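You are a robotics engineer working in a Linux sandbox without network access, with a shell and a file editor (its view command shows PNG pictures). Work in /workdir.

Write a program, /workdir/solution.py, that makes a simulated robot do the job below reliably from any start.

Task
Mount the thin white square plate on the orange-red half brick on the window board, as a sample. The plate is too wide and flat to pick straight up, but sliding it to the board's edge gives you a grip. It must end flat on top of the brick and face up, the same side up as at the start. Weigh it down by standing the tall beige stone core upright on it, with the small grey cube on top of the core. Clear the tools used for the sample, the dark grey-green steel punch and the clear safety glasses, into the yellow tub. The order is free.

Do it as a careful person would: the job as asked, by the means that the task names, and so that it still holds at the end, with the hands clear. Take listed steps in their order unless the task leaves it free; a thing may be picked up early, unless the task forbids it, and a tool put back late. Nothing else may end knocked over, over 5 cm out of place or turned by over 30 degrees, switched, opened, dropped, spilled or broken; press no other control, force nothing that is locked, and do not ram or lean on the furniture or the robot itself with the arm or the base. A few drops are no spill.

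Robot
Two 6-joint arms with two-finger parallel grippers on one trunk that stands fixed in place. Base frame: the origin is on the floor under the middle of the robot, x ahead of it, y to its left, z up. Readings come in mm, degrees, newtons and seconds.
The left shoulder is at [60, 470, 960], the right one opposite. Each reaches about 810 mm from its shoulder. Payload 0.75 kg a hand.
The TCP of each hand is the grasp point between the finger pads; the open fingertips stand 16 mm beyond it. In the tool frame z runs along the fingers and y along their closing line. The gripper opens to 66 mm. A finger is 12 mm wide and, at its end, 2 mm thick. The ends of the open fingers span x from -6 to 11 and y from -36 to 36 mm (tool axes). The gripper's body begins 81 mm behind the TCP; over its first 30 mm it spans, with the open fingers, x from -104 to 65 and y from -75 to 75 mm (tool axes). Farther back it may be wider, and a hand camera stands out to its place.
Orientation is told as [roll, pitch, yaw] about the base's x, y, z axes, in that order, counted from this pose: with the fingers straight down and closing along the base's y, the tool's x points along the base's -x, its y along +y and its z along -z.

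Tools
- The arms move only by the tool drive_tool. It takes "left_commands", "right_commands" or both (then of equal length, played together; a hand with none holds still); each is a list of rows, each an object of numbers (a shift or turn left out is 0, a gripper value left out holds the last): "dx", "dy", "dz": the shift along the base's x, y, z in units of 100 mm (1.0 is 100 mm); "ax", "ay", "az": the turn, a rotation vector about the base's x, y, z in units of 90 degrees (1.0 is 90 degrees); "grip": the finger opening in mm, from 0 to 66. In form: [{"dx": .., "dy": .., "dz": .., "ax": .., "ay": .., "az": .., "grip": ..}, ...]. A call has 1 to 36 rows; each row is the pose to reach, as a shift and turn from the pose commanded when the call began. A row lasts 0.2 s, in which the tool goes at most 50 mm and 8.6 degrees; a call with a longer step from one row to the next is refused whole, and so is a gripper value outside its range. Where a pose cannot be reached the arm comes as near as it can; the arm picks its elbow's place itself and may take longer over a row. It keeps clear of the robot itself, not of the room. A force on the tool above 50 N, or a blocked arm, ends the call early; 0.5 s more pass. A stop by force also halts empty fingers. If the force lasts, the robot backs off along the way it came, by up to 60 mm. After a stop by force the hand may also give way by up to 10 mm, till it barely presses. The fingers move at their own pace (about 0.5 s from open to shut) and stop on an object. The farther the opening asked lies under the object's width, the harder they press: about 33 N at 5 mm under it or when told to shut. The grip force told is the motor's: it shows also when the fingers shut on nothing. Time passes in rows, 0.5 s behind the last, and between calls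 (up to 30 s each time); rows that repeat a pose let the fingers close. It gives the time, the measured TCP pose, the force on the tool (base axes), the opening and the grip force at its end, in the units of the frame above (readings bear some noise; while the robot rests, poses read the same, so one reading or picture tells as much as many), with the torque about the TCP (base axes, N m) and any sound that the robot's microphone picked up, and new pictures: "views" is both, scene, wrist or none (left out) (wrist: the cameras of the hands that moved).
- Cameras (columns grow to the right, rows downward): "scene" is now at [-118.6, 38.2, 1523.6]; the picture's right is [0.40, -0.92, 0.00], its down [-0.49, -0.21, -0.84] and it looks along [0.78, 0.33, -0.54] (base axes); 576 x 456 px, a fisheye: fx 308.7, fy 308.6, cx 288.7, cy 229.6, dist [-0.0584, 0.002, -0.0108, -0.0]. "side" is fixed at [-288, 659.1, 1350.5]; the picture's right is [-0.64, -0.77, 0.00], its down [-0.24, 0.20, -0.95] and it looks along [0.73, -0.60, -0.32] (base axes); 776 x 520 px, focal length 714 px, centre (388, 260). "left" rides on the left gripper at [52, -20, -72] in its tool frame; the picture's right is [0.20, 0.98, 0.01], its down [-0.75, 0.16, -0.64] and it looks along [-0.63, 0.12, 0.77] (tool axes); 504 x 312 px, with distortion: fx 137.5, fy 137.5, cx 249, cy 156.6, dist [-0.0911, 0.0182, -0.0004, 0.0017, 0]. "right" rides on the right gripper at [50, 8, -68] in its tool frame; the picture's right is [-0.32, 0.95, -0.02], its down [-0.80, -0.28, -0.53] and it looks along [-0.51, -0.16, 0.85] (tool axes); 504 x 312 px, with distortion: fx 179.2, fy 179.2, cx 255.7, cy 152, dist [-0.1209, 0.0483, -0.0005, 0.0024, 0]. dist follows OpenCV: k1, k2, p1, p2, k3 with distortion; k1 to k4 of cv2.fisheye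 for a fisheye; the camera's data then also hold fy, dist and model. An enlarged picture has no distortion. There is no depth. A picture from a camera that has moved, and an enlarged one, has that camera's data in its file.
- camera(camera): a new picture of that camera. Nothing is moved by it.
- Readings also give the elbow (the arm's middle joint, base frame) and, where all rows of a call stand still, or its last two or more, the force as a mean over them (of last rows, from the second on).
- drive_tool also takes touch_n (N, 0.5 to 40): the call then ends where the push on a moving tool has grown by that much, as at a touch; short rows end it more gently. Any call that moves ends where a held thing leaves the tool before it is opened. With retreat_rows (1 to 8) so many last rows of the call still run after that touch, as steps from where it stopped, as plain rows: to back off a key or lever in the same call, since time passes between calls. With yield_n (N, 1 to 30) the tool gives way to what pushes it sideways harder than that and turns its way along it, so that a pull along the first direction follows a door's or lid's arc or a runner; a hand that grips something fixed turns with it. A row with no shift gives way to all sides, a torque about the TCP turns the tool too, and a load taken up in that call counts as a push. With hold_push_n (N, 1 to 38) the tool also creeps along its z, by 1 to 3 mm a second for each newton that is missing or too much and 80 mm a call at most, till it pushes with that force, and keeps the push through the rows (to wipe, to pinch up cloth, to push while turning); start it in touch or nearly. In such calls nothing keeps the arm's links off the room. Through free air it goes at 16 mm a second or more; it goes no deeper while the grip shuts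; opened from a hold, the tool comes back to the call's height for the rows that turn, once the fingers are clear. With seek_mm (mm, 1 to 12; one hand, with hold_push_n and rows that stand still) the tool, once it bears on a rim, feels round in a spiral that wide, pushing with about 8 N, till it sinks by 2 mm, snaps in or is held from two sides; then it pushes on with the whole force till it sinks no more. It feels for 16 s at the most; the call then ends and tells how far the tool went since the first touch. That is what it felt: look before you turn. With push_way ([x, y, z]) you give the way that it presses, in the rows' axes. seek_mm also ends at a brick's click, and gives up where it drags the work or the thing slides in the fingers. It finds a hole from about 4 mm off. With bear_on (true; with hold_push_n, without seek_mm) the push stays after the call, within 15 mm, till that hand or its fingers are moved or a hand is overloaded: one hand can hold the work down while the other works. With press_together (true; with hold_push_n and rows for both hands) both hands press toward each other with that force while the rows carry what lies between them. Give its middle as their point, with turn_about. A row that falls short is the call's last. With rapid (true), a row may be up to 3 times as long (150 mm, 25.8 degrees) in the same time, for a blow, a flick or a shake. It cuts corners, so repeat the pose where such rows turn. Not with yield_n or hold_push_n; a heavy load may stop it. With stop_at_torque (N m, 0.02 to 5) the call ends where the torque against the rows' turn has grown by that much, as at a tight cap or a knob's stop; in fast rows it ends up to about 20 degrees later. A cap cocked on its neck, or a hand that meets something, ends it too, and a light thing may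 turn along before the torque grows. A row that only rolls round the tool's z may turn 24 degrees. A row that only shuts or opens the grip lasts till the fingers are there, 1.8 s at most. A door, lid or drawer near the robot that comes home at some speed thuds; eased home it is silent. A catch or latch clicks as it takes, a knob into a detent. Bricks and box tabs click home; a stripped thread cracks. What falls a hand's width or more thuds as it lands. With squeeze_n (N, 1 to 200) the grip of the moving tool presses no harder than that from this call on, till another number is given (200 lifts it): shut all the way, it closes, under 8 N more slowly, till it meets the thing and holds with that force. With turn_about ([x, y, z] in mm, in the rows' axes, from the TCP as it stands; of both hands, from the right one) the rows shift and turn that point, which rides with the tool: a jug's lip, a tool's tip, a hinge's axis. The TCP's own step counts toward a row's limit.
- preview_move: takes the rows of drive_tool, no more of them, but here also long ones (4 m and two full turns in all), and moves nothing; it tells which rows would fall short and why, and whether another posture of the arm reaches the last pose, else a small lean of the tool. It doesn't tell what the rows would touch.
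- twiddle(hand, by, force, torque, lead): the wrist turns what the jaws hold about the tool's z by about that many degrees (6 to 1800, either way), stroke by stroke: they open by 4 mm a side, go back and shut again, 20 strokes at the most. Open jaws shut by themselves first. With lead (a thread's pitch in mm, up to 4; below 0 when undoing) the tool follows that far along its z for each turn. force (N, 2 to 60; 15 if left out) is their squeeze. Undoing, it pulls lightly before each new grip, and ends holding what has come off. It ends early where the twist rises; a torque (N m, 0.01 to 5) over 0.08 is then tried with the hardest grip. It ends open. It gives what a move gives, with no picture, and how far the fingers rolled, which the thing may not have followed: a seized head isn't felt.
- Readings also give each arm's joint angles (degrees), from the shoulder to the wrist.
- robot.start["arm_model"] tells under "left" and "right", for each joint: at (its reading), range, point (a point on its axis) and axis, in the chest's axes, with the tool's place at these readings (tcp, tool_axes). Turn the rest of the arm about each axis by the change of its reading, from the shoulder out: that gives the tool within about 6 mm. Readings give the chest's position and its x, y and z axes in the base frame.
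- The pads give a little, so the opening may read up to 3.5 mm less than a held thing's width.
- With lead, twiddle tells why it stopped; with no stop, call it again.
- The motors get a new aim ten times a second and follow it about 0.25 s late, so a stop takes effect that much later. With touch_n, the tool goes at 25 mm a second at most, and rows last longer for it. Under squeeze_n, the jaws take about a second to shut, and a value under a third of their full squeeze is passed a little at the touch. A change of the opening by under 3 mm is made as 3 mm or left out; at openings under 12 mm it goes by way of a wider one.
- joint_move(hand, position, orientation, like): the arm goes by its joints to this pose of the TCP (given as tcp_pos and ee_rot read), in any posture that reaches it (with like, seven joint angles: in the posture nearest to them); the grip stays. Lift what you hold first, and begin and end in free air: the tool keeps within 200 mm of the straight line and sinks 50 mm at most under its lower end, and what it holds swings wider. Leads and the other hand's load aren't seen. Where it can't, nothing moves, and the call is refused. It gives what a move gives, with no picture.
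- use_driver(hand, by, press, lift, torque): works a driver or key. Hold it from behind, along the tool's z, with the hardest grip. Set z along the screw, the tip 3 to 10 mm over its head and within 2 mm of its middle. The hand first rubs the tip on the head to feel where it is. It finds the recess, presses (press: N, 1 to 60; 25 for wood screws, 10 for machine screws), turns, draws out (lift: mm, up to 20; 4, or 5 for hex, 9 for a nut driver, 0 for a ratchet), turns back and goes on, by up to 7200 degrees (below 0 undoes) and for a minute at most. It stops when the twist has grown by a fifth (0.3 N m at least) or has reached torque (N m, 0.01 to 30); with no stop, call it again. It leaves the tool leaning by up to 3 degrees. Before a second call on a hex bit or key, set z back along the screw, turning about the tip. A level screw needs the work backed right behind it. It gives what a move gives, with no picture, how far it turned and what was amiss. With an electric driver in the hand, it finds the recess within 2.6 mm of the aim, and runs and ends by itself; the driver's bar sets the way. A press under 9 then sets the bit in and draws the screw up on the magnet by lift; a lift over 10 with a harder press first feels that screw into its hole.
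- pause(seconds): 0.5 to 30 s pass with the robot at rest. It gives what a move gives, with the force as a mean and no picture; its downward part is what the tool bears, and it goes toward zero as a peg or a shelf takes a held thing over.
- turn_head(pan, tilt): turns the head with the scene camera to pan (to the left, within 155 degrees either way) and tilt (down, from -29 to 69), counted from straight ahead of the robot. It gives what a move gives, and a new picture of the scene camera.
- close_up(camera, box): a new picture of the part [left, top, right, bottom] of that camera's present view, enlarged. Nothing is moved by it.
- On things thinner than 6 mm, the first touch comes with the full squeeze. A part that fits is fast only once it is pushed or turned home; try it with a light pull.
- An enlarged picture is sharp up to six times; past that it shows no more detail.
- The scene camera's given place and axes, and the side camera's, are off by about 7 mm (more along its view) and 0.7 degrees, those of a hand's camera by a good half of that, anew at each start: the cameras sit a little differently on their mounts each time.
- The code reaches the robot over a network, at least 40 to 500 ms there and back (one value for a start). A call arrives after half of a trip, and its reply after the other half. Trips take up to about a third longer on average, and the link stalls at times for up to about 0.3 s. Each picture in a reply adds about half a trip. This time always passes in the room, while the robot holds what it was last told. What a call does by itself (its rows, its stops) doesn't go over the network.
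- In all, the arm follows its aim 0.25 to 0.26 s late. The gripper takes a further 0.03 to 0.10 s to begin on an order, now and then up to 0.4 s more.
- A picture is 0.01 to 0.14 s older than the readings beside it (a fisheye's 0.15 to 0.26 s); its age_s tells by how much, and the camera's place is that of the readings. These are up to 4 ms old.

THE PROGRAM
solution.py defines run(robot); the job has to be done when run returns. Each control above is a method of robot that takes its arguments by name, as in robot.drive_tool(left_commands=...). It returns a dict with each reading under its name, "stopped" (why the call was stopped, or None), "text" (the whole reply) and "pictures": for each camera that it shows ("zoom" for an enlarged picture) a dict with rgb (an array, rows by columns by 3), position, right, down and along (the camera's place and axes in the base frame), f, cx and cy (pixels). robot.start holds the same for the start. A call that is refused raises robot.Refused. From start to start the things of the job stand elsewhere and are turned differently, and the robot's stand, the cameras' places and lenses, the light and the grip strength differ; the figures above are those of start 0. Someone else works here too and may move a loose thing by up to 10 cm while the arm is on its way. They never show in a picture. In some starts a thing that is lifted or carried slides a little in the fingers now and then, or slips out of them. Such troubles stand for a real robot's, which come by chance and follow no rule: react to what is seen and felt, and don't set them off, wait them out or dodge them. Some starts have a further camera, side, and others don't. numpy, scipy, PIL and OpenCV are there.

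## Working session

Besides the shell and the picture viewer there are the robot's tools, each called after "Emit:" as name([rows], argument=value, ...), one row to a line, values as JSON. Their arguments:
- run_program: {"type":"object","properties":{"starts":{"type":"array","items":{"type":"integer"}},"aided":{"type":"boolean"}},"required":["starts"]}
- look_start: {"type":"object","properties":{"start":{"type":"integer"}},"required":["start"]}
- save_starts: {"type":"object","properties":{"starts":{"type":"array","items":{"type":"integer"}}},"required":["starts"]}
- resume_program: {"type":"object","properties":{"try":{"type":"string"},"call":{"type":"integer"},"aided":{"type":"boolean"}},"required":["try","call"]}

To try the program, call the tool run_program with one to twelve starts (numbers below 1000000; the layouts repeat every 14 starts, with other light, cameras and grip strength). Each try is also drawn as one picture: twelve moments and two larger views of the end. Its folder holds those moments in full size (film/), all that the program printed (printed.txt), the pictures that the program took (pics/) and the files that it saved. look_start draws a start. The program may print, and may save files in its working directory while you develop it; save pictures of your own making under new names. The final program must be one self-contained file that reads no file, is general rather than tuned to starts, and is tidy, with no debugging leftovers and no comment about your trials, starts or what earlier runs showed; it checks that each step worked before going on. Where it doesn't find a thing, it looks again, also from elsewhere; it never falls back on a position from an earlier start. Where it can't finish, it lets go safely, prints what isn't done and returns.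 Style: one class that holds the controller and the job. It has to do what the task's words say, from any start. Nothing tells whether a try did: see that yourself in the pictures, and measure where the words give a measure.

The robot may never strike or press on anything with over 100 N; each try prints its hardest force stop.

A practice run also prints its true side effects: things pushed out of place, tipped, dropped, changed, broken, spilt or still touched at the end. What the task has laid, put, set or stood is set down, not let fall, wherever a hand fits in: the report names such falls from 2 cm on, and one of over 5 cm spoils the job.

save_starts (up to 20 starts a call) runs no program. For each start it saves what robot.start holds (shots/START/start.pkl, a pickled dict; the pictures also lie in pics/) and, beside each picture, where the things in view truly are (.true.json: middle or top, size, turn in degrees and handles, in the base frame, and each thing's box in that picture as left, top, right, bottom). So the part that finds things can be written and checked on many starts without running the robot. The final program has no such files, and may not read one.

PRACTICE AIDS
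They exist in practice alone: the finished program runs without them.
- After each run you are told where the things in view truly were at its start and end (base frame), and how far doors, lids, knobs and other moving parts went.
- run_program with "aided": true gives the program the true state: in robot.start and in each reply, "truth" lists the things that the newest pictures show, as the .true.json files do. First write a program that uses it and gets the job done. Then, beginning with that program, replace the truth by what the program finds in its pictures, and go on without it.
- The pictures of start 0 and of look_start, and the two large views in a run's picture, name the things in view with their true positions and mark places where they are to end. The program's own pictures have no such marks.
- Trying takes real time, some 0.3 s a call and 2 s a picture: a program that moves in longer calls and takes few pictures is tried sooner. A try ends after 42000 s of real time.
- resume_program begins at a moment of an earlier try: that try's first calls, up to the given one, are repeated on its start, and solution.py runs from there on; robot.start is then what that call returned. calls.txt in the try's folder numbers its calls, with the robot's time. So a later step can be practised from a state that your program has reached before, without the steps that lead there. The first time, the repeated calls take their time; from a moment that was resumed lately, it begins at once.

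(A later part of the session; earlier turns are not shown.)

```bash
cd /workdir && cat src/p5_find.py
```

```text
    # ---------------------------------------------------------------- finding things

    def convex_parts(self, name):
        half = np.array(SIZES[name]) / 2
        if name == "tub":
            return [self.rod((0, 0, -half[Z]), (0, 0, half[Z]), TUB_FOOT_RADIUS, half[X], 48)]
        if name == "core":
            return [self.rod((0, 0, -half[Z]), (0, 0, half[Z]), half[X], sides=32)]
        if name == "punch":
            return [self.rod((-50, 0, 0), (78, 0, 0), 12, sides=6),
                    self.rod((-91, 0, 0), (-52, 0, 0), 2.5, 11, 6),
                    self.rod((82, 0, 0), (91, 0, 0), 11, sides=6)]
        if name == "glasses":
            bow = [(-66, -2), (-40, -16.5), (40, -16.5), (66, -2)]
            wires = [(2.2, [(x, y, 16) for x, y in bow]),
                     (2.2, [(66, -2, 15), (-30, 15, 0.5), (-50, 17, -17)]),
                     (2.2, [(-66, -2, 15), (30, 9.5, 1.5), (50, 11.5, -16)]),
                     (0.4, [(-66, -2, 13)] + [(x, y, -18.5) for x, y in bow] + [(66, -2, 13)])]
            return [self.rod(a, b, radius) for radius, line in wires for a, b in zip(line, line[1:])]
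        bevel = {"brick": 4, "plate": 1}.get(name, 0)
        return [np.vstack([self.corners(-inner, inner) for inner in half - bevel * (1 - np.eye(3))])]

    def edge_model(self, name):
        """Points on a thing's edges, each with the edge's direction and its two faces' normals."""
        samples = []
        for part in self.convex_parts(name):
            hull = ConvexHull(part)
            for face, neighbours in enumerate(hull.neighbors):
                for corner, other in enumerate(neighbours):
                    normals = hull.equations[[face, other], :3]
                    start, end = part[np.delete(hull.simplices[face], corner)]
                    length = np.linalg.norm(end - start)
                    if face < other and normals[0] @ normals[1] < 0.9999:
                        count = int(length / (1.5 if name == "punch" and length < 60 else 4))
                        samples += [(start + (end - start) * (i + 0.5) / count,
                                     (end - start) / length, *normals) for i in range(count)]
        return np.swapaxes(samples, 0, 1)

    def outline(self, name, pose, view):
        """The edge points that a view would show of a thing, their direction bins, inner points."""
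        points, directions, first, second = self.edge_models[name]
        to_eye = (np.linalg.inv(pose) @ self.camera_pose(view))[:3, 3] - points
        facing = (first * to_eye).sum(1) > 0, (second * to_eye).sum(1) > 0
        sharp = ((first * second).sum(1) < 0.3) & (name != "glasses")
        shown = (facing[0] != facing[1]) | (facing[0] & sharp)
        if name == "punch":
            shown[sharp] = np.where(np.abs(first[:, X]) < 0.9, *facing)[sharp]
        edge = self.apply(pose, points[shown])
        step = self.project(view, edge + directions[shown] @ pose[:3, :3].T) - self.project(view, edge)
        bins = np.round(np.arctan2(step[:, 1], step[:, 0]) / np.pi * EDGE_BINS).astype(int)
        inner = np.transpose(self.combinations(*[(-0.3, 0, 0.3)] * 3)) * SIZES[name]
        if name == "glasses":
            inner[:, Y] = -16.5
        if name == "punch":
            inner = inner * (1.05, 1, 1) + (14, 0, 0)
        return edge, bins % EDGE_BINS, self.apply(pose, inner)

    @staticmethod
    def log_image(rgb, blur):
        return np.log(cv2.GaussianBlur(rgb.astype(np.float32), (0, 0), blur) + 8)

    def edge_maps(self, view):
        """For each direction, how clearly a straight edge runs through each pixel, from 0 to 1."""
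        if "edges" not in view:
            image = self.log_image(view["rgb"], 0.6)
            image = 2 * image - image.mean(2, keepdims=True)
            rows, columns = np.mgrid[-8:9, -8:9]
            maps = []
            for angle in np.arange(EDGE_BINS) * np.pi / EDGE_BINS:
                along = columns * np.cos(angle) + rows * np.sin(angle)
                across = rows * np.cos(angle) - columns * np.sin(angle)
                halves = []
                for middle in (-3.5, 3.5):
                    kernel = across * np.exp(-across ** 2 / 1.6 - (along - middle) ** 2 / 8)
                    kernel -= np.abs(kernel) * kernel.sum() / np.abs(kernel).sum()
                    halves.append(cv2.filter2D(image, -1, 2 * kernel / np.abs(kernel).sum()))
                maps.append(np.sqrt(np.maximum(np.einsum("ijk,ijk->ij", *halves) / 3, 0)))
            maps = np.maximum(np.array(maps) - 0.7 * np.roll(maps, EDGE_BINS // 2, 0), 0)
            view["edges"] = maps / (maps + 0.1)
        return view["edges"]

    def evidence(self, name, view, hidden):
        """Edge maps and the thing's colour map; hidden pixels speak neither for nor against it."""
        image = self.log_image(view["rgb"], 1.5) - self.board_colours[view["camera"]]
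        usual, spread = np.float32(COLOURS[name])
        tones = cv2.transform(image, np.array([(1, -1, 0), (0, -1, 1), (0, 1, 0)]))
        colour = 1 / (1 + (((tones - usual) / spread) ** 2).mean(2) ** 2)
        if name == "punch":
            green = np.uint8(np.clip(128 - 500 * (tones[..., 0] + tones[..., 1]), 0, 255))
            excess = cv2.blur(np.float32(green), (5, 5)) - cv2.medianBlur(green, 151)
            colour = np.sqrt(colour) * np.clip((excess - 8) / 22, 0, 1)
        maps = np.concatenate([self.edge_maps(view), colour[None]], dtype=np.float32)
        seen = cv2.erode((view["seen"] & ~hidden).astype(np.uint8), np.ones((5, 5)), borderValue=0) > 0
        maps[:-1, ~seen], maps[-1, ~seen] = UNSEEN, 0.5
        return view, maps, seen

    def rate(self, name, pose, offsets, evidence, most=200):
        """How well the pictures bear out the thing at a pose, shifted by each of the offsets."""
        pose, offsets = self.shift(*offsets.mean(0)) @ pose, offsets - offsets.mean(0)
        total = 0
        for view, maps, _ in evidence:
            edge, bins, inner = self.outline(name, pose, view)
            every = len(edge) // most + 1
            edge, bins, inner = edge[::every], bins[::every], inner[::2]
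            camera = view["lens"] @ np.linalg.inv(self.camera_pose(view))[:3]
            base = np.float32(np.vstack([edge, inner]) @ camera[:, :3].T + camera[:, 3]).T
            u, v, depth = base[:, None] + np.float32(camera[:, :3] @ offsets.T)[:, :, None]
            depth = np.maximum(depth, 1)
            columns = np.clip(u / depth + 0.5, 0, maps.shape[2] - 1).astype(np.int32)
            rows = np.clip(v / depth + 0.5, 0, maps.shape[1] - 1).astype(np.int32)
            layers = np.r_[bins, np.full(len(inner), EDGE_BINS)].astype(np.int32)
            values = maps.take((layers * maps.shape[1] + rows) * maps.shape[2] + columns)
            total += values[:, :len(edge)].mean(1) * (0.3 + 0.7 * values[:, len(edge):].mean(1))
        return total / len(evidence)

    def refine(self, name, pose, evidence, frame, steps=(1.5, 0.4)):
        """The best pose nearby, shifted in the frame's x and y and turned about its z."""
        radius = np.linalg.norm(SIZES[name]) / 2
        for step in steps:
            offsets = np.transpose(self.combinations(*[np.arange(-4, 5) * step] * 2)) @ frame[:3, :2].T
            turned = self.turned(name, pose, frame, np.degrees(np.arange(-3, 4) * step / radius))
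            scores = np.array([self.rate(name, each, offsets, evidence) for each in turned])
            i, j = np.unravel_index(scores.argmax(), scores.shape)
            pose = self.shift(*offsets[j]) @ turned[i]
        return scores.max(), pose

    @staticmethod
    def turned(name, pose, frame, angles):
        """A thing's pose turned on the spot about the frame's z, unless that changes nothing."""
        if name in ("tub", "core") and abs(pose[:3, Z] @ frame[:3, Z]) > 0.99:
            return pose[None]
        poses = np.tile(pose, (len(angles), 1, 1))
        turns = Rotation.from_rotvec(np.outer(angles, frame[:3, Z]), degrees=True)
        poses[:, :3, :3] = turns.as_matrix() @ pose[:3, :3]
        return poses

    def search(self, name, pose, evidence, frame, reach, swing):
        """The best score and pose within reach along the frame's x and y, and swing about its z."""
        coarse = [(view, np.array([cv2.dilate(layer, np.ones((5, 5))) for layer in maps]), seen)
                  for view, maps, seen in evidence]
        y, x = self.combinations(*[np.arange(-far, far + 1, 4) for far in reach[::-1]])
        offsets = np.c_[x, y] @ frame[:3, :2].T
        count = int(np.radians(swing) * np.linalg.norm(SIZES[name]) / 10) + 1
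        turned = self.turned(name, pose, frame, np.linspace(-swing, swing, 2 * count + 1))
        strips = np.array_split(offsets, int(reach[1] / 80) + 1)
        scores = np.array([np.concatenate([self.rate(name, each, strip, coarse, 50) for strip in strips])
                           for each in turned])
        best_turn, best = scores.argmax(0), scores.max(0)
        found = []
        while len(found) < 4 + 2 * len(strips) and best.max() > 0.7 * scores.max():
            j = best.argmax()
            guess = self.shift(*offsets[j]) @ turned[best_turn[j]]
            guesses = self.turned(name, guess, frame, (0, 180) if swing >= 180 else (0,))
            found += [self.refine(name, each, evidence, frame, (1.5,)) for each in guesses]
            best[np.linalg.norm(offsets - offsets[j], axis=1) < 9] = 0
        return self.refine(name, max(found, key=lambda each: each[0])[1], evidence, frame, (1.0, 0.3))

    def height_of(self, name, pose):
        """How far a thing's middle is above its lowest point."""
        return -(np.vstack(self.convex_parts(name)) @ pose[..., Z, :3, None]).min((-2, -1))

    def top_of(self, name):
        """A level frame in the middle of a thing's top."""
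        pose = self.things[name]
        return self.shift(*pose[:3, 3]) @ self.shift(z=self.height_of(name, pose))

    def on_board(self, pose):
        return (np.linalg.inv(self.board) @ pose)[..., :3, 3]

    def hidden_by(self, view, things):
        blocks = [self.apply(pose, np.vstack(self.convex_parts(name))) for name, pose in things.items()]
        return self.covered(view, blocks, 1)

    def find(self, name, views, found):
        """The best score and pose of a thing anywhere on the board or on its support."""
        evidence = [self.evidence(name, view, self.hidden_by(view, found)) for view in views]
        middle = self.board @ self.shift(BOARD_DEPTH / 2, np.mean(WORK_SPAN))
        reach, results = (BOARD_DEPTH / 2, np.ptp(WORK_SPAN) / 2 - 30), []
        support = found.get(SUPPORTS.get(name))
        if support is not None:
            rise = self.height_of(SUPPORTS[name], support) + SIZES[name][Z] / 2
            bare = [self.evidence(name, view, np.zeros_like(view["seen"])) for view in views]
            score, pose = self.search(name, self.shift(*support[:3, 3]) @ self.shift(z=rise), bare,
                                      self.board, (36, 36), SWINGS[name])
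            if name == "plate" or self.on_board(support)[Z] > self.height_of(SUPPORTS[name], support) + 20:
                results.append((0.85 * score, pose))
        for roll in ROLLS.get(name, (0,)):
            attitude = self.turn(X, roll)
            pose = middle @ self.shift(z=self.height_of(name, attitude)) @ attitude
            results.append(self.search(name, pose, evidence, self.board, reach, SWINGS[name]))
            if max(score for score, _ in results) > 1.4 * GOOD_SCORE:
                break
        return max(results, key=lambda result: result[0])

    def evidence_near(self, name, pose, views):
        """Evidence for a thing near a pose, hidden where other things are nearer to the camera."""
        loads = {held: self.tool(hand) @ at for hand, (held, at) in self.held.items()}
        others = {other: at for other, at in {**self.things, **loads}.items() if other != name}
        evidence = []
        for view in views:
            eye = self.camera_pose(view)
            nearer = {other: at for other, at in others.items()
                      if np.linalg.norm((at - eye)[:3, 3]) < np.linalg.norm((pose - eye)[:3, 3])}
            evidence.append(self.evidence(name, view, self.hidden_by(view, nearer)))
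        return evidence

    def confirm(self, name, pose, evidence, hidden_score=1.05 * GOOD_SCORE):
        """The score and best fit of a thing near a pose. What no view shows gets the hidden score."""
        score, pose = self.refine(name, pose, evidence, self.board)
        shown = 0
        for view, _, seen in evidence:
            pixels = self.project(view, self.outline(name, pose, view)[0])
            columns, rows = np.clip(pixels, 0, np.array(seen.shape[::-1]) - 1).astype(int).T
            shown += seen[rows, columns].mean()
        total = score * len(evidence) - NEUTRAL_SCORE * (len(evidence) - shown)
        return (total + hidden_score * max(1 - shown, 0)) / max(shown, 1), pose

    def board_view(self):
        space = self.corners((-60, WORK_SPAN[0], 0), (BOARD_DEPTH, WORK_SPAN[1], 260))
        return self.scene_view(self.apply(self.board, space))

    def locate(self, name, views, found):
        """The best score and pose of a thing: where it was last, or anywhere else."""
        guesses = [(self.find(name, views, found)[1], POOR_SCORE)]
        if name in self.things:
            guesses.append((self.things[name], GOOD_SCORE))
        options = [self.confirm(name, guess, self.evidence_near(name, guess, views), hidden_score)
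                   for guess, hidden_score in guesses]
        return max(options, key=lambda option: option[0])

    def survey(self):
        """Finds all things outside the tub, with the arms at rest; if need be, from the hands."""
        for hand in SIDES:
            self.rest(hand)
        views, found = [self.board_view()], {}
        for name in SIZES:
            score, pose = self.locate(name, views[:1], found)
            if score < GOOD_SCORE and name not in self.cleared:
                views += [] if views[1:] else self.views_from_hands(2)
                score, pose = self.locate(name, views, found)
            if score > (1.15 * GOOD_SCORE if name in self.cleared else FAIR_SCORE):
                found[name] = pose
                self.cleared.pop(name, None)
        self.things = found

    def has_moved(self, name, views, doubt=True):
        """Tells whether the views show a thing better at another place nearby, and notes that."""
        pose = self.things[name]
        evidence = self.evidence_near(name, pose, views)
        score, _ = self.confirm(name, pose, evidence)
        if score > GOOD_SCORE and not doubt:
            return False
        across = self.shift(*self.board[:3, X] * (BOARD_DEPTH / 2 - self.on_board(pose)[X])) @ pose
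        _, rival = self.search(name, across, evidence, self.board, (BOARD_DEPTH / 2, 110), SWINGS[name])
        rival_score, rival = self.confirm(name, rival, evidence, NEUTRAL_SCORE)
        if np.linalg.norm((rival - pose)[:3, 3]) > 12 and rival_score > max(GOOD_SCORE, 1.15 * score):
            self.things[name] = rival
            return True
        if doubt and score < POOR_SCORE:
            raise self.Setback(f"lost sight of the {name}")
        return False

    def look_again(self, name, views):
        """Tells whether someone has moved a thing, or any other that the head's view shows."""
        moved = [self.has_moved(other, views if other == name else views[:1], other == name)
                 for other in self.things]
        return any(moved)

    def refit_load(self, hand, views):
        """Finds how the held thing has slid or swung between the pads."""
        name, in_hand = self.held[hand]
        tool = self.tool(hand)
        evidence = self.evidence_near(name, tool @ in_hand, views)
        pads = tool @ self.turn(X, 90)
        score, pose = self.refine(name, tool @ in_hand, evidence, pads, (0.8, 0.3))
        rival_score, rival = self.search(name, tool @ in_hand, evidence, pads, (24, 24), 30)
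        self.held[hand] = name, np.linalg.inv(tool) @ (rival if rival_score > 1.2 * score else pose)
```

```bash
cd /workdir && cat src/p7_job.py
```

```text
    # ---------------------------------------------------------------- the job

    def approach(self, hand, name, pose, hover):
        """Goes near a thing and looks at it again. Gives the tool pose for where it really is."""
        planned = self.things[name]
        self.travel(hand, hover)
        views = [self.board_view(), self.hand_view(hand)]
        if self.look_again(name, views):
            raise self.Setback("something has been moved")
        _, self.things[name] = self.confirm(name, planned, self.evidence_near(name, planned, views))
        pose = self.things[name] @ np.linalg.inv(planned) @ pose
        touching = "board", name, SUPPORTS.get(name)
        if self.clearance(hand, self.joints_for(hand, pose[None]), None, touching)[0] < -4:
            raise self.Setback(f"there is no room for the hand at the {name}")
        return pose

    def pick(self, name, hand, grip):
        opening, least_width, force = GRIPS[name]
        self.set_fingers(hand, opening)
        grip = self.approach(hand, name, grip, grip @ self.shift(z=-60))
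        try:
            self.close_in(hand, grip @ self.shift(z=-np.array([48, 34, 12, 0])))
            self.check_still_there(hand, name)
            self.last_grip = self.tool(hand)
            self.set_fingers(hand, 0, squeeze_n=force)
            if self.opening(hand) < least_width:
                raise self.Setback(f"the fingers missed the {name}")
        except self.Setback:
            self.set_fingers(hand, opening)
            self.glide(hand, grip @ self.shift(z=-60))
            raise
        self.held[hand] = name, self.in_hand(name, self.tool(hand), self.things.pop(name))
        self.glide(hand, self.shift(z=40) @ grip)

    def put(self, hand, target):
        """Brings the held thing over its place, looks at both, sets it down and lets go."""
        name, above = self.held[hand][0], self.shift(z=self.lift_for(target))
        for looks in range(6):
            cost, pose = self.best_place(hand, *self.held[hand], target, self.goal(hand), least=-2)
            if np.isinf(cost) or looks == 5:
                raise self.Setback(f"the {name} can't be set down as it is held")
            if looks and self.miss(hand, above @ pose) < 16:
                break
            self.travel(hand, above @ pose)
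            views = [self.board_view(), self.hand_view(hand)]
            self.refit_load(hand, views)
            self.look_again(target, views)
        if target == "tub":
            self.glide(hand, self.shift(z=-10) @ above @ pose)
            self.feel(hand, pose, 40 if self.cleared else 15, 40)
        else:
            self.feel(hand, pose)
        self.check_still_there(hand, target)
        if target == "brick":
            self.check_lower_finger(hand)
        self.let_go(hand, target)

    def check_still_there(self, hand, name):
        """Takes a last look at a thing before the fingers open or close."""
        if name in self.things:
            space = self.things[name][:3, 3] + self.corners((-130, -130, -50), (130, 130, 50))
            if self.has_moved(name, [self.scene_view(space), self.hand_view(hand)]):
                raise self.Setback(f"someone has moved the {name}")

    def check_lower_finger(self, hand):
        """Opens the fingers a little. If that lifts the hand, the lower one is over the brick."""
        tool = self.tool(hand)
        self.set_fingers(hand, 26)
        if self.tool(hand)[Z, 3] > tool[Z, 3] + 3:
            self.set_fingers(hand, 0)
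            self.things["brick"] = self.shift(*-7 * tool[:2, Z]) @ self.things["brick"]
            raise self.Setback("the lower finger bears on the brick")

    def let_go(self, hand, target):
        """Opens the fingers and draws them away."""
        name, in_hand = self.held[hand]
        pose = self.resting_pose(name, self.tool(hand) @ in_hand, target)
        aim = self.tool_pose(hand, self.goal(hand))
        self.set_fingers(hand, GRIPS[name][0])
        del self.held[hand]
        if target == "tub":
            self.cleared[name] = pose
            self.glide(hand, self.shift(z=self.lift_for(target)) @ aim, 16)
        else:
            self.things[name] = pose
            self.glide(hand, aim @ self.shift(z=-60))

    def resting_pose(self, name, pose, target):
        """Where a thing that is let go comes to rest; in the tub, counted from the tub's middle."""
        attitude = self.turn(Z, self.heading(pose[:, X]))
        if target == "tub":
            points = self.apply(pose, self.thing_points(name))
            foot = self.shift(*points[points[:, Z].argmin()]) @ attitude
            falls = self.turn(Y, np.sign(pose[Z, X]) * np.arange(45))
            poses = self.shift(*-self.things["tub"][:3, 3]) @ foot @ falls @ np.linalg.inv(foot) @ pose
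            tub = "tub", np.eye(4), np.array(SIZES["tub"]) / 2
            return poses[np.argmax(self.gap(poses, self.thing_points(name), [tub]) < 1)]
        floor = self.board if target == "board" else self.top_of(target)
        return self.shift(*pose[:2, 3], floor[Z, 3] + SIZES[name][Z] / 2) @ attitude

    def drag_plate(self, way, bias):
        """Slides the plate by the shifts of a way, pressing on it a little off its middle."""
        hand, press = self.best_press(way, bias)
        self.set_fingers(hand, DRAG_OPENING)
        press = self.approach(hand, "plate", press, self.shift(z=40) @ press)
        self.feel(hand, press)
        aim = self.shift(z=(self.tool(hand) - press)[Z, 3]) @ press
        stops = [aim] + [self.shift(*shift) @ aim for shift in way]
        path = np.vstack([self.line(a, b) for a, b in zip(stops, stops[1:])])
        path = self.shift(z=-self.overtravel(hand, path, DRAG_FORCE)) @ path
        self.glide(hand, path[0])
        self.follow(hand, self.joints_for(hand, path), 10)
        self.glide(hand, self.shift(z=40) @ stops[-1])

    def is_done(self, name):
        if name in TOOLS:
            return name in self.cleared
        support = SUPPORTS[name]
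        if not {name, support} <= set(self.things) or (support in SUPPORTS and not self.is_done(support)):
            return False
        x, y, z = (self.things[name] - self.top_of(support))[:3, 3]
        return abs(z - SIZES[name][Z] / 2) < 3 and np.hypot(x, y) < min(SIZES[support][:2]) / 2

    def advance(self, name):
        """Takes the next step toward having a thing where it belongs."""
        target = SUPPORTS.get(name, "tub")
        for needed in {name, target} - set(self.things):
            raise self.Setback(f"no sign of the {needed}")
        if name == "core" and self.nudges < 3 and np.linalg.norm(self.way_to_middle()) > 8:
            self.nudges += 1
            return self.drag_plate([self.way_to_middle()], self.way_to_middle() / 2)
        self.tub_places.clear()
        pose, grips = self.things[name], self.grips(name)
        _, hand, grip = self.best_grip(name, pose, grips, target)
        if hand is None and name == "plate":
            return self.drag_plate(self.way_to_edge(), 8 * self.board[:2, X])
        if hand is None:
            target = "board"
            _, hand, grip = self.best_grip(name, pose, grips, target)
        if hand is None:
            raise self.Setback(f"no hand gets at the {name}")
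        self.pick(name, hand, grip)
        return self.put(hand, target)

    def still_holds(self, hand):
        """Tells whether a hand has its load yet. A tool lost over the tub is taken to be in it."""
        if hand not in self.held:
            return False
        name, in_hand = self.held[hand]
        self.attempt(self.set_fingers, hand, 0)
        if self.opening(hand) >= GRIPS[name][1]:
            return True
        del self.held[hand]
        pose, tub = self.tool(hand) @ in_hand, self.things.get("tub")
        if name in TOOLS and np.linalg.norm((pose - tub)[:2, 3]) < SIZES["tub"][X] / 2:
            pose[:3, 3] = *tub[:2, 3], self.board[Z, 3] + TUB_WALL + self.height_of(name, pose)
            self.cleared[name] = self.resting_pose(name, pose, "tub")
        return False

    def recover(self, hand):
        """Empties a hand after a setback: its load goes to its place, the board, or straight down."""
        name = self.held[hand][0]
        for target in [SUPPORTS.get(name, "tub")] * 2 + ["board"] * 2:
            if self.still_holds(hand):
                self.attempt(self.put, hand, target)
        if self.still_holds(hand):
            self.attempt(self.feel, hand, self.tool(hand), 0, self.on_board(self.tool(hand))[Z])
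            self.attempt(self.let_go, hand, "board")

    def attempt(self, action, *arguments):
        """Tells whether an action went through."""
        try:
            action(*arguments)
        except (self.Setback, self.robot.Refused) as setback:
            print(f"Setback: {setback}")
            return False
        return True

    def work(self):
        """Surveys the board and takes a step, till all is done or has failed too often."""
        tried, failed = [], []
        for _ in range(40):
            if not self.attempt(self.survey):
                continue
            ready = [name for name in ORDER if not self.is_done(name) and tried.count(name) < MOST_TRIES
                     and (SUPPORTS.get(name) not in SUPPORTS or self.is_done(SUPPORTS[name]))]
            if not ready:
                break
            name = min(ready, key=lambda name: failed.count(name) // 2)
            tried.append(name)
            failed = [] if self.attempt(self.advance, name) else failed + [name]
            for hand in list(self.held):
                self.recover(hand)

    def run(self):
        if any(self.attempt(self.calibrate) for _ in range(3)):
            self.work()
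        for hand in SIDES:
            self.attempt(self.rest, hand)
        undone = [name for name in ORDER if not self.is_done(name)]
        print(f"Not in place: {', '.join(undone)}." if undone else "The job is done.")


def run(robot):
    Job(robot).run()
```

```bash
cd /workdir && cat src/p2_see.py src/p3_move.py
```

```text
    # ---------------------------------------------------------------- pictures

    def told_pose(self, picture):
        axes = np.array([picture["right"], picture["down"], picture["along"]]).T
        return self.make_pose(picture["position"], Rotation.from_matrix(axes))

    @staticmethod
    def lens(f, cx, cy):
        return np.array([[f, 0, cx], [0, f, cy], [0, 0, 1.0]])

    def camera_pose(self, view):
        """Where a view was truly taken from, as far as the calibration tells."""
        camera = view["camera"]
        pose = view["mount"] @ self.mount_errors[camera]
        if camera in SIDES:
            pose = self.tool_pose(camera, view["joints"] + self.joint_errors[camera]) @ pose
        return pose

    def project(self, view, points):
        rays = self.apply(np.linalg.inv(self.camera_pose(view)), points) @ view["lens"].T
        return np.clip(rays[..., :2] / np.maximum(rays[..., 2:], 1), -9999, 9999)

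    def unproject(self, view, pixels, height):
        pose = self.camera_pose(view)
        rays = np.c_[pixels, np.ones(len(pixels))] @ np.linalg.inv(view["lens"]).T @ pose[:3, :3].T
        return pose[:3, 3] + rays * (height - pose[Z, 3]) / rays[:, 2:]

    def covered(self, view, blocks, rim):
        """The pixels of a view that convex blocks cover, with a rim round them."""
        mask = np.zeros(view["rgb"].shape[:2], np.uint8)
        for block in blocks:
            hull = cv2.convexHull(self.project(view, block).round().astype(np.int32))
            cv2.fillConvexPoly(mask, hull, 1)
        return cv2.dilate(mask, np.ones((2 * rim + 1, 2 * rim + 1))) > 0

    def scene_view(self, points):
        """Close-ups of the head camera that take in the points, joined into one picture."""
        head = self.head_picture
        local = self.apply(np.linalg.inv(self.told_pose(head) @ self.mount_errors["scene"]), points)
        rays = local[:, :2] / local[:, 2:]
        pixels = cv2.fisheye.distortPoints(rays[None], self.lens(head["f"], head["cx"], head["cy"]),
                                           np.array(head["dist"], float))[0]
        limit = np.array(head["rgb"].shape[1::-1]) - 1
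        low, high = np.clip(pixels.min(0), 0, limit), np.clip(pixels.max(0), 0, limit)
        count = max(1, round((high[0] - low[0]) / (0.45 * head["f"])))
        cuts = np.linspace(low[0], high[0], count + 1)
        tiles = []
        for left, right in zip(cuts, cuts[1:]):
            box = max(left - 4, 0), low[1], min(right + 4, limit[0]), high[1]
            reply = self.robot.close_up(camera="scene", box=[int(side) for side in box])
            tiles.append(reply["pictures"]["zoom"])
        return self.join(tiles, rays)

    def join(self, tiles, rays):
        f = np.clip(max(tile["f"] for tile in tiles), 1100, 1500)
        lens, size = self.lens(f, *(-f * rays.min(0))), (f * np.ptp(rays, axis=0)).astype(int)
        rgb, seen = np.zeros((size[1], size[0], 3), np.uint8), np.zeros(size[::-1], bool)
        for tile in tiles:
            warp = (lens @ np.linalg.inv(self.lens(tile["f"], tile["cx"], tile["cy"])))[:2]
            inside = cv2.warpAffine(np.ones(tile["rgb"].shape[:2]), warp, size) > 0.999
            rgb[inside] = cv2.warpAffine(np.asarray(tile["rgb"], np.uint8), warp, size)[inside]
            seen |= inside
        view = {"camera": "scene", "mount": self.told_pose(tiles[0]), "lens": lens, "rgb": rgb}
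        for hand in SIDES:
            links = self.link_poses(hand, self.joints(hand))
            parts = self.arm_parts(hand, self.opening(hand))
            seen &= ~self.covered(view, [self.apply(links[link], block) for link, block in parts], 3)
        return {**view, "seen": seen}

    def hand_view(self, hand):
        """A new picture of a hand's camera, redrawn without distortion."""
        picture = self.robot.camera(camera=hand)["pictures"][hand]
        rgb, lens = np.asarray(picture["rgb"], np.uint8), self.lens(220, 300, 220)
        maps = cv2.initUndistortRectifyMap(
            self.lens(picture["f"], picture["cx"], picture["cy"]),
            np.array(picture.get("dist", np.zeros(5)), float), None, lens, (600, 440), cv2.CV_32FC1)
        view = {"camera": hand, "mount": self.mounts[hand], "lens": lens,
                "joints": self.read_joints(hand),
                "rgb": cv2.remap(rgb, *maps, cv2.INTER_CUBIC)}
        seen = cv2.remap(np.ones(rgb.shape[:2]), *maps, cv2.INTER_LINEAR) > 0.999
        fingers = [self.apply(self.tool(hand), block)
                   for _, block in self.arm_parts(hand, self.opening(hand))[:2]]
        return {**view, "seen": seen & ~self.covered(view, fingers, 5)}

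    def plan_view(self, view, frame, xs, ys):
        """What a view shows of a level plane, as seen from above, and where it shows it."""
        x, y = np.meshgrid(xs, ys, indexing="ij")
        points = self.apply(frame, np.dstack([x, y, np.zeros_like(x)]))
        pixels = self.project(view, points).astype(np.float32)
        seen = cv2.remap(view["seen"].astype(np.uint8), pixels, None, cv2.INTER_NEAREST) > 0
        return cv2.remap(view["rgb"], pixels, None, cv2.INTER_CUBIC), seen

    # ---------------------------------------------------------------- keeping clear

    @staticmethod
    def surface_points(block, spacing):
        block = block.reshape(2, 2, 2, 3)
        lengths = [np.linalg.norm(np.diff(block, axis=axis), axis=-1).max() for axis in range(3)]
        weights = [np.linspace((1, 0), (0, 1), int(length / spacing) + 2) for length in lengths]
        grid = np.einsum("ai,bj,ck,ijkl->abcl", *weights, block)
        outer = np.ones(grid.shape[:3], bool)
        outer[1:-1, 1:-1, 1:-1] = False
        return grid[outer]

    def tub_content(self):
        tub = self.things.get("tub")
        return {} if tub is None else {name: self.shift(*tub[:3, 3]) @ pose
                                       for name, pose in self.cleared.items()}

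    def obstacles(self, ignore=()):
        """Name, pose and half size of all that an arm may meet."""
        boxes = [("table", np.eye(4), OWN_TABLE)] + [(name, self.board, ROOM[name]) for name in ROOM]
        if not self.things:
            boxes.append(("things", self.board, UNSURVEYED))
        found = [(name, frame @ self.shift(*np.mean(box, 0)), np.ptp(box, axis=0) / 2)
                 for name, frame, box in boxes]
        found += [(name, pose, np.array(SIZES[name]) / 2)
                  for name, pose in {**self.things, **self.tub_content()}.items()]
        return [obstacle for obstacle in found if obstacle[0] not in ignore]

    def gap(self, poses, points, obstacles, enough=40):
        """For each pose, the least distance from its points to the obstacles, up to enough."""
        gaps = np.full(len(poses), float(enough))
        middle = points.mean(0)
        radius = np.linalg.norm(points - middle, axis=1).max()
        for name, pose, half in obstacles:
            local = np.linalg.inv(pose) @ poses
            near = self.distance(name, half, self.apply(local, [middle]))[:, 0] - radius < gaps
            if near.any():
                distances = self.distance(name, half, self.apply(local[near], points))
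                gaps[near] = np.minimum(gaps[near], distances.min(1))
        return gaps

    @staticmethod
    def distance(name, half, points):
        """The signed distance of points in an obstacle's frame from its surface."""
        x, y, z = np.moveaxis(points, -1, 0)
        if name == "core":
            beyond = [np.hypot(x, y) - half[X]]
        elif name == "punch":
            beyond = [np.abs(x) - half[X], np.hypot(y, z) - np.interp(x, (-91, -52), (3, 12))]
        elif name == "tub":
            radius = np.interp(z, (-half[Z], half[Z]), (TUB_FOOT_RADIUS, half[X]))
            beyond = [np.abs(np.hypot(x, y) - radius + TUB_WALL / 2) - TUB_WALL / 2]
        else:
            beyond = [np.abs(x) - half[X], np.abs(y) - half[Y]]
        beyond = np.array(beyond + [np.abs(z) - half[Z]])
        return np.sqrt((np.maximum(beyond, 0) ** 2).sum(0)) + np.minimum(beyond.max(0), 0)

    def thing_points(self, name):
        if name == "glasses":
            half = np.array(SIZES[name]) / 2
            return self.surface_points(self.corners(-half, half), 12)
        points = self.edge_models[name][0]
        return points[::len(points) // 250 + 1]

    def leeway(self, hand, joints):
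        """How far postures are from the nearest joint limit."""
        angles = joints - self.joint_errors[hand]
        return np.minimum(angles - JOINT_LIMITS[0], JOINT_LIMITS[1] - angles).min(-1)

    def clearance(self, hand, joints, opening=None, touching=()):
        """The room round the arm in each posture. Fingers and load may be touching some obstacles."""
        links, everything, others = self.link_poses(hand, joints), self.obstacles(), self.obstacles(touching)
        parts = self.arm_parts(hand, self.opening(hand) if opening is None else opening)
        gaps = [self.gap(links[3], self.surface_points(block, 9), others) for _, block in parts[:2]]
        for link, block in parts[2:]:
            spacing, padding = (16, 2) if link == 3 else (30, 10)
            points = self.surface_points(block, spacing)
            gaps.append(self.gap(links[link], points, everything, 40 + padding) - padding)
        if hand in self.held and opening is None:
            name, in_hand = self.held[hand]
            gaps.append(self.gap(links[3] @ in_hand, self.thing_points(name), others))
        return np.min(gaps, 0)

    @staticmethod
    def difference(start, end):
        """The shift and the turn, as a rotation vector, that lead from poses to other poses."""
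        turn = end[..., :3, :3] @ np.swapaxes(start[..., :3, :3], -1, -2)
        return end[..., :3, 3] - start[..., :3, 3], Rotation.from_matrix(turn).as_rotvec(degrees=True)

    def line(self, start, end, spacing=8):
        """Poses along the straight way between two poses."""
        offset, turn = self.difference(start, end)
        count = int(max(np.linalg.norm(offset), 3 * np.linalg.norm(turn)) / spacing) + 2
        shares = np.linspace(0, 1, count)[:, None]
        poses = self.shift(*(start[:3, 3] + shares * offset).T)
        poses[:, :3, :3] = Rotation.from_rotvec(shares * turn, degrees=True).as_matrix() @ start[:3, :3]
        return poses

    def between(self, hand, start, end):
        """Postures from one to another: a load goes straight if it can, else by the joints."""
        if hand in self.held:
            path = self.joints_for(hand, self.line(*self.tool_pose(hand, np.array([start, end]))))
            if np.abs(np.diff(path, axis=0)).max() < 12 and self.leeway(hand, path).min() > 0:
                return path
        return np.linspace(start, end, int(np.abs((end - start) * JOINT_LEVERS).sum() / 14) + 2)

    def vias(self, hand, ends):
        """Clear postures to pass between two others: raised, drawn back or folded ones."""
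        direct = self.between(hand, *ends)
        anchors = self.tool_pose(hand, direct[[0, len(direct) // 2, -1]])
        back, up = self.combinations((-80, -40, 0, 50, 110, 180), (0, 30, 70, 130, 200))
        poses = [*(self.shift(-back, 0, up)[:, None] @ anchors), anchors @ self.shift(z=-70)]
        vias = self.joints_for(hand, np.vstack(poses))
        if hand not in self.held:
            folded = np.tile(FOLDED, (16, 1))
            folded[:, 0], folded[:, 5] = self.combinations((*ends[:, 0], 45, 80),
                                                           (*ends[:, 5], 0, 120))
            vias = np.vstack([vias, folded])
        vias = vias[self.leeway(hand, vias) > 4]
        return vias[self.clearance(hand, vias) > 10]

    def route(self, hand, goal):
        """The legs of a short, clear way to a posture. A load stays over the board if it can."""
        ends = np.array([self.goal(hand), goal])
        nodes, at_ends = np.vstack([ends, self.vias(hand, ends)]), self.clearance(hand, ends)
        beyond = np.maximum(40 - self.on_board(self.tool_pose(hand, nodes))[:, X], 0)
        tolls, legs = 30 + 5 * beyond * (hand in self.held), {}
        for margin in (25, 12, 4) if at_ends[1] > -3 else ():
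            costs = np.linalg.norm((nodes[:, None] - nodes) * JOINT_LEVERS, axis=-1) + tolls
            while True:
                lengths, previous = dijkstra(costs, indices=0, return_predecessors=True)
                if np.isinf(lengths[1]):
                    break
                chain = [1]
                while chain[0] != 0:
                    chain.insert(0, previous[chain[0]])
                pairs = list(zip(chain, chain[1:]))
                for pair in pairs:
                    if pair not in legs:
                        leg = self.between(hand, *nodes[list(pair)])
                        legs[pair] = leg, self.clearance(hand, leg)
                    leg, room = legs[pair]
                    away = np.linalg.norm((leg[:, None] - ends) * JOINT_LEVERS, axis=-1)
                    needed = np.minimum((at_ends - 2 + margin * away / 250).min(1), margin)
                    if (room < needed).any():
                        costs[pair] = np.inf
                        break
                else:
                    return [legs[pair][0] for pair in pairs]
        raise self.Setback(f"the {hand} arm has no clear way")

    # ---------------------------------------------------------------- moving

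    def joint_loads(self, hand, joints):
        """For each joint, 1 and gravity's torque about it in N m: what its lag depends on."""
        upper, fore, wrist, tool = self.link_poses(hand, joints)
        load = WEIGHTS[self.held[hand][0]] if hand in self.held else 0
        masses = [(0.9, fore), (0.8, wrist), (0.35 + load, tool)]
        axes = [(upper, Y, 0), (upper, Y, 1), (fore, Y, 1), (fore, X, SIDES[hand]), (wrist, Y, 1),
                (tool, Z, 0)]
        loads = np.ones(np.shape(joints) + (2,))
        for joint, (link, axis, sign) in enumerate(axes):
            lever = sum(mass * (at - link)[..., :3, 3] for mass, at in masses[joint // 2:])
            torque = np.cross(lever, (0, 0, -9.81e-3))
            loads[..., joint, 1] = sign * (torque * link[..., :3, axis]).sum(-1)
        return loads

    def send(self, hand, aims, **options):
        """Commands tool poses in turn, with more rows where a step is too long for one."""
        poses = [self.aims[hand]]
        for aim in aims:
            offset, turn = self.difference(poses[-1], aim)
            too_long = np.linalg.norm(offset) > 49 or np.linalg.norm(turn) > 8
            poses += list(self.line(poses[-1], aim, 22)[1:]) if too_long else [aim]
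        poses = np.array(poses[1:])
        while len(poses):
            offsets, turns = self.difference(self.aims[hand], poses[:36])
            fits = np.linalg.norm(np.diff(turns, axis=0), axis=1) < 8.5
            count = 1 + int(np.cumprod(fits).sum())
            rows = [dict(zip(("dx", "dy", "dz", "ax", "ay", "az"), map(float, row)))
                    for row in np.c_[offsets / 100, turns / 90][:count]]
            self.aims[hand], poses = poses[count - 1], poses[count:]
            self.drive(hand, rows, **options)

    def drive(self, hand, rows, **options):
        self.reading = self.robot.drive_tool(**{f"{hand}_commands": rows}, **options)
        if self.reading["stopped"]:
            self.aims[hand], self.goals[hand] = self.read_pose(hand), self.read_joints(hand)
            raise self.Setback(f"the {hand} arm was stopped: {self.reading['stopped']}")

    def goal(self, hand):
        """The posture that an arm was last meant to take."""
        return self.goals[hand] + self.joint_errors[hand]

    def follow(self, hand, path, pace):
        """Moves along postures at up to pace mm a row, aiming ahead by each joint's lag.

        A joint's slack goes from 0, while its angle falls, to 1, while it rises.
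        """
        offsets, turns = self.difference(*self.tool_pose(hand, np.array([path[:-1], path[1:]])))
        steps = np.max([np.linalg.norm(offsets, axis=1), 5.5 * np.linalg.norm(turns, axis=1),
                        4 * np.abs(np.diff(path, axis=0)).max(1)], 0)
        marks = np.r_[0, np.cumsum(steps + 1e-6)]
        times = np.linspace(0, 1, int(1.5 * marks[-1] / pace) + 3)[1:]
        eased = marks[-1] * times ** 2 * (3 - 2 * times)
        targets = np.transpose([np.interp(eased, marks, angles) for angles in path.T])
        slack, aims = self.slack[hand], []
        for target, load in zip(targets - self.joint_errors[hand], self.joint_loads(hand, targets)):
            slack[:] = np.clip(slack + (target - self.goals[hand]) * JOINT_LEVERS / 1.2, 0, 1)
            falling, rising = (self.lags[hand] * load).sum(-1)
            aims.append(target - falling - slack * (rising - falling))
            self.goals[hand] = target
        poses = self.shift(*self.trim) @ self.tool_pose(hand, np.array(aims))
        self.send(hand, np.linalg.inv(self.base_errors[hand]) @ poses)

    def learn_lags(self, hand):
        """Corrects the lags by what the arm, in free air, misses its goal by."""
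        loads, slack = self.joint_loads(hand, self.goal(hand)), self.slack[hand]
        miss = np.clip(self.joints(hand) - self.goal(hand), -1.5, 1.5) * [slack == 0, slack == 1]
        self.lags[hand] += 0.5 * loads * (miss / (loads ** 2).sum(1))[..., None]

    def miss(self, hand, pose):
        offset, turn = self.difference(self.tool(hand), pose)
        return np.linalg.norm(offset) + np.linalg.norm(turn)

    def glide(self, hand, pose, pace=10):
        """Moves the tool straight to a pose."""
        path = self.joints_for(hand, self.line(self.tool_pose(hand, self.goal(hand)), pose))
        if np.abs(np.diff(path, axis=0)).max() > 25:
            raise self.Setback(f"the {hand} arm can't go straight there")
        self.follow(hand, path, pace)

    def close_in(self, hand, poses):
        """Glides through poses, trimming its aim by what it misses them by."""
        for pose in poses:
            for _ in range(3):
                self.glide(hand, pose)
                miss = (pose - self.tool(hand))[:3, 3]
                self.trim = np.clip(self.trim + 0.75 * miss, -12, 12)
                left = np.linalg.norm([miss[X], miss[Y], min(miss[Z], 0)])
                if left < 2.5:
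                    break
            if left > 7:
                raise self.Setback(f"something is in the {hand} hand's way")

    @staticmethod
    def overtravel(hand, pose, force):
        """How far below a pose the soft arm has to aim to press down with a force in N."""
        reach = np.linalg.norm(pose[..., :2, 3] - SHOULDERS[hand][:2], axis=-1)
        return 1.5 + force * (reach / 640) ** 2

    def feel(self, hand, pose, above=7, below=16):
        """Lowers the tool in small steps from above a pose till it bears on something."""
        self.close_in(hand, self.shift(z=np.array([above + 11, above])) @ pose)
        firm = self.overtravel(hand, pose, 3.5)
        for height in np.arange(above, -below - firm, -max(0.7 * firm, 2.5))[1:]:
            self.glide(hand, self.shift(z=height) @ pose)
            reached = self.tool(hand)[Z, 3] - pose[Z, 3]
            if reached - height > firm + (2 if reached > 3 else 0):
                return
        raise self.Setback(f"the {hand} hand met nothing to bear on")

    def travel(self, hand, pose):
        """Moves the tool to a pose by a clear way."""
        self.trim = np.zeros(3)
        for leg in self.route(hand, self.joints_for(hand, pose)):
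            self.follow(hand, leg, 24 if hand in self.held else 40)
            self.learn_lags(hand)

    def set_fingers(self, hand, opening, **options):
        self.drive(hand, [{"grip": float(opening)}] * 2, **options)

    def rest_pose(self, hand):
        return (self.shift(REST_X, SHOULDERS[hand][Y], REST_Z) @ self.turn(Z, -70 * SIDES[hand])
                @ self.turn(Y, 180))

    def reset_aim(self, hand):
        """Commands the present aim outright, so that later rows count from a known pose."""
        aim = self.aims[hand]
        angles = Rotation.from_matrix((aim @ self.turn(Y, 180))[:3, :3]).as_euler("xyz", degrees=True)
        self.reading = self.robot.joint_move(
            hand=hand, position=aim[:3, 3].tolist(), orientation=angles.tolist(),
            like=list(self.reading[f"{hand}_joint angles"]))

    def draw_back(self, hand):
        """Brings a hand to rest while the room is unknown: toward the trunk first, then sideways."""
        tool = self.tool(hand)
        self.glide(hand, self.shift(REST_X - tool[X, 3], 0, REST_Z - tool[Z, 3]) @ tool, 40)
        self.reset_aim(hand)
        self.glide(hand, self.rest_pose(hand), 40)

    def rest(self, hand):
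        if self.miss(hand, self.rest_pose(hand)) > 40:
            self.travel(hand, self.rest_pose(hand))
            self.reset_aim(hand)
```

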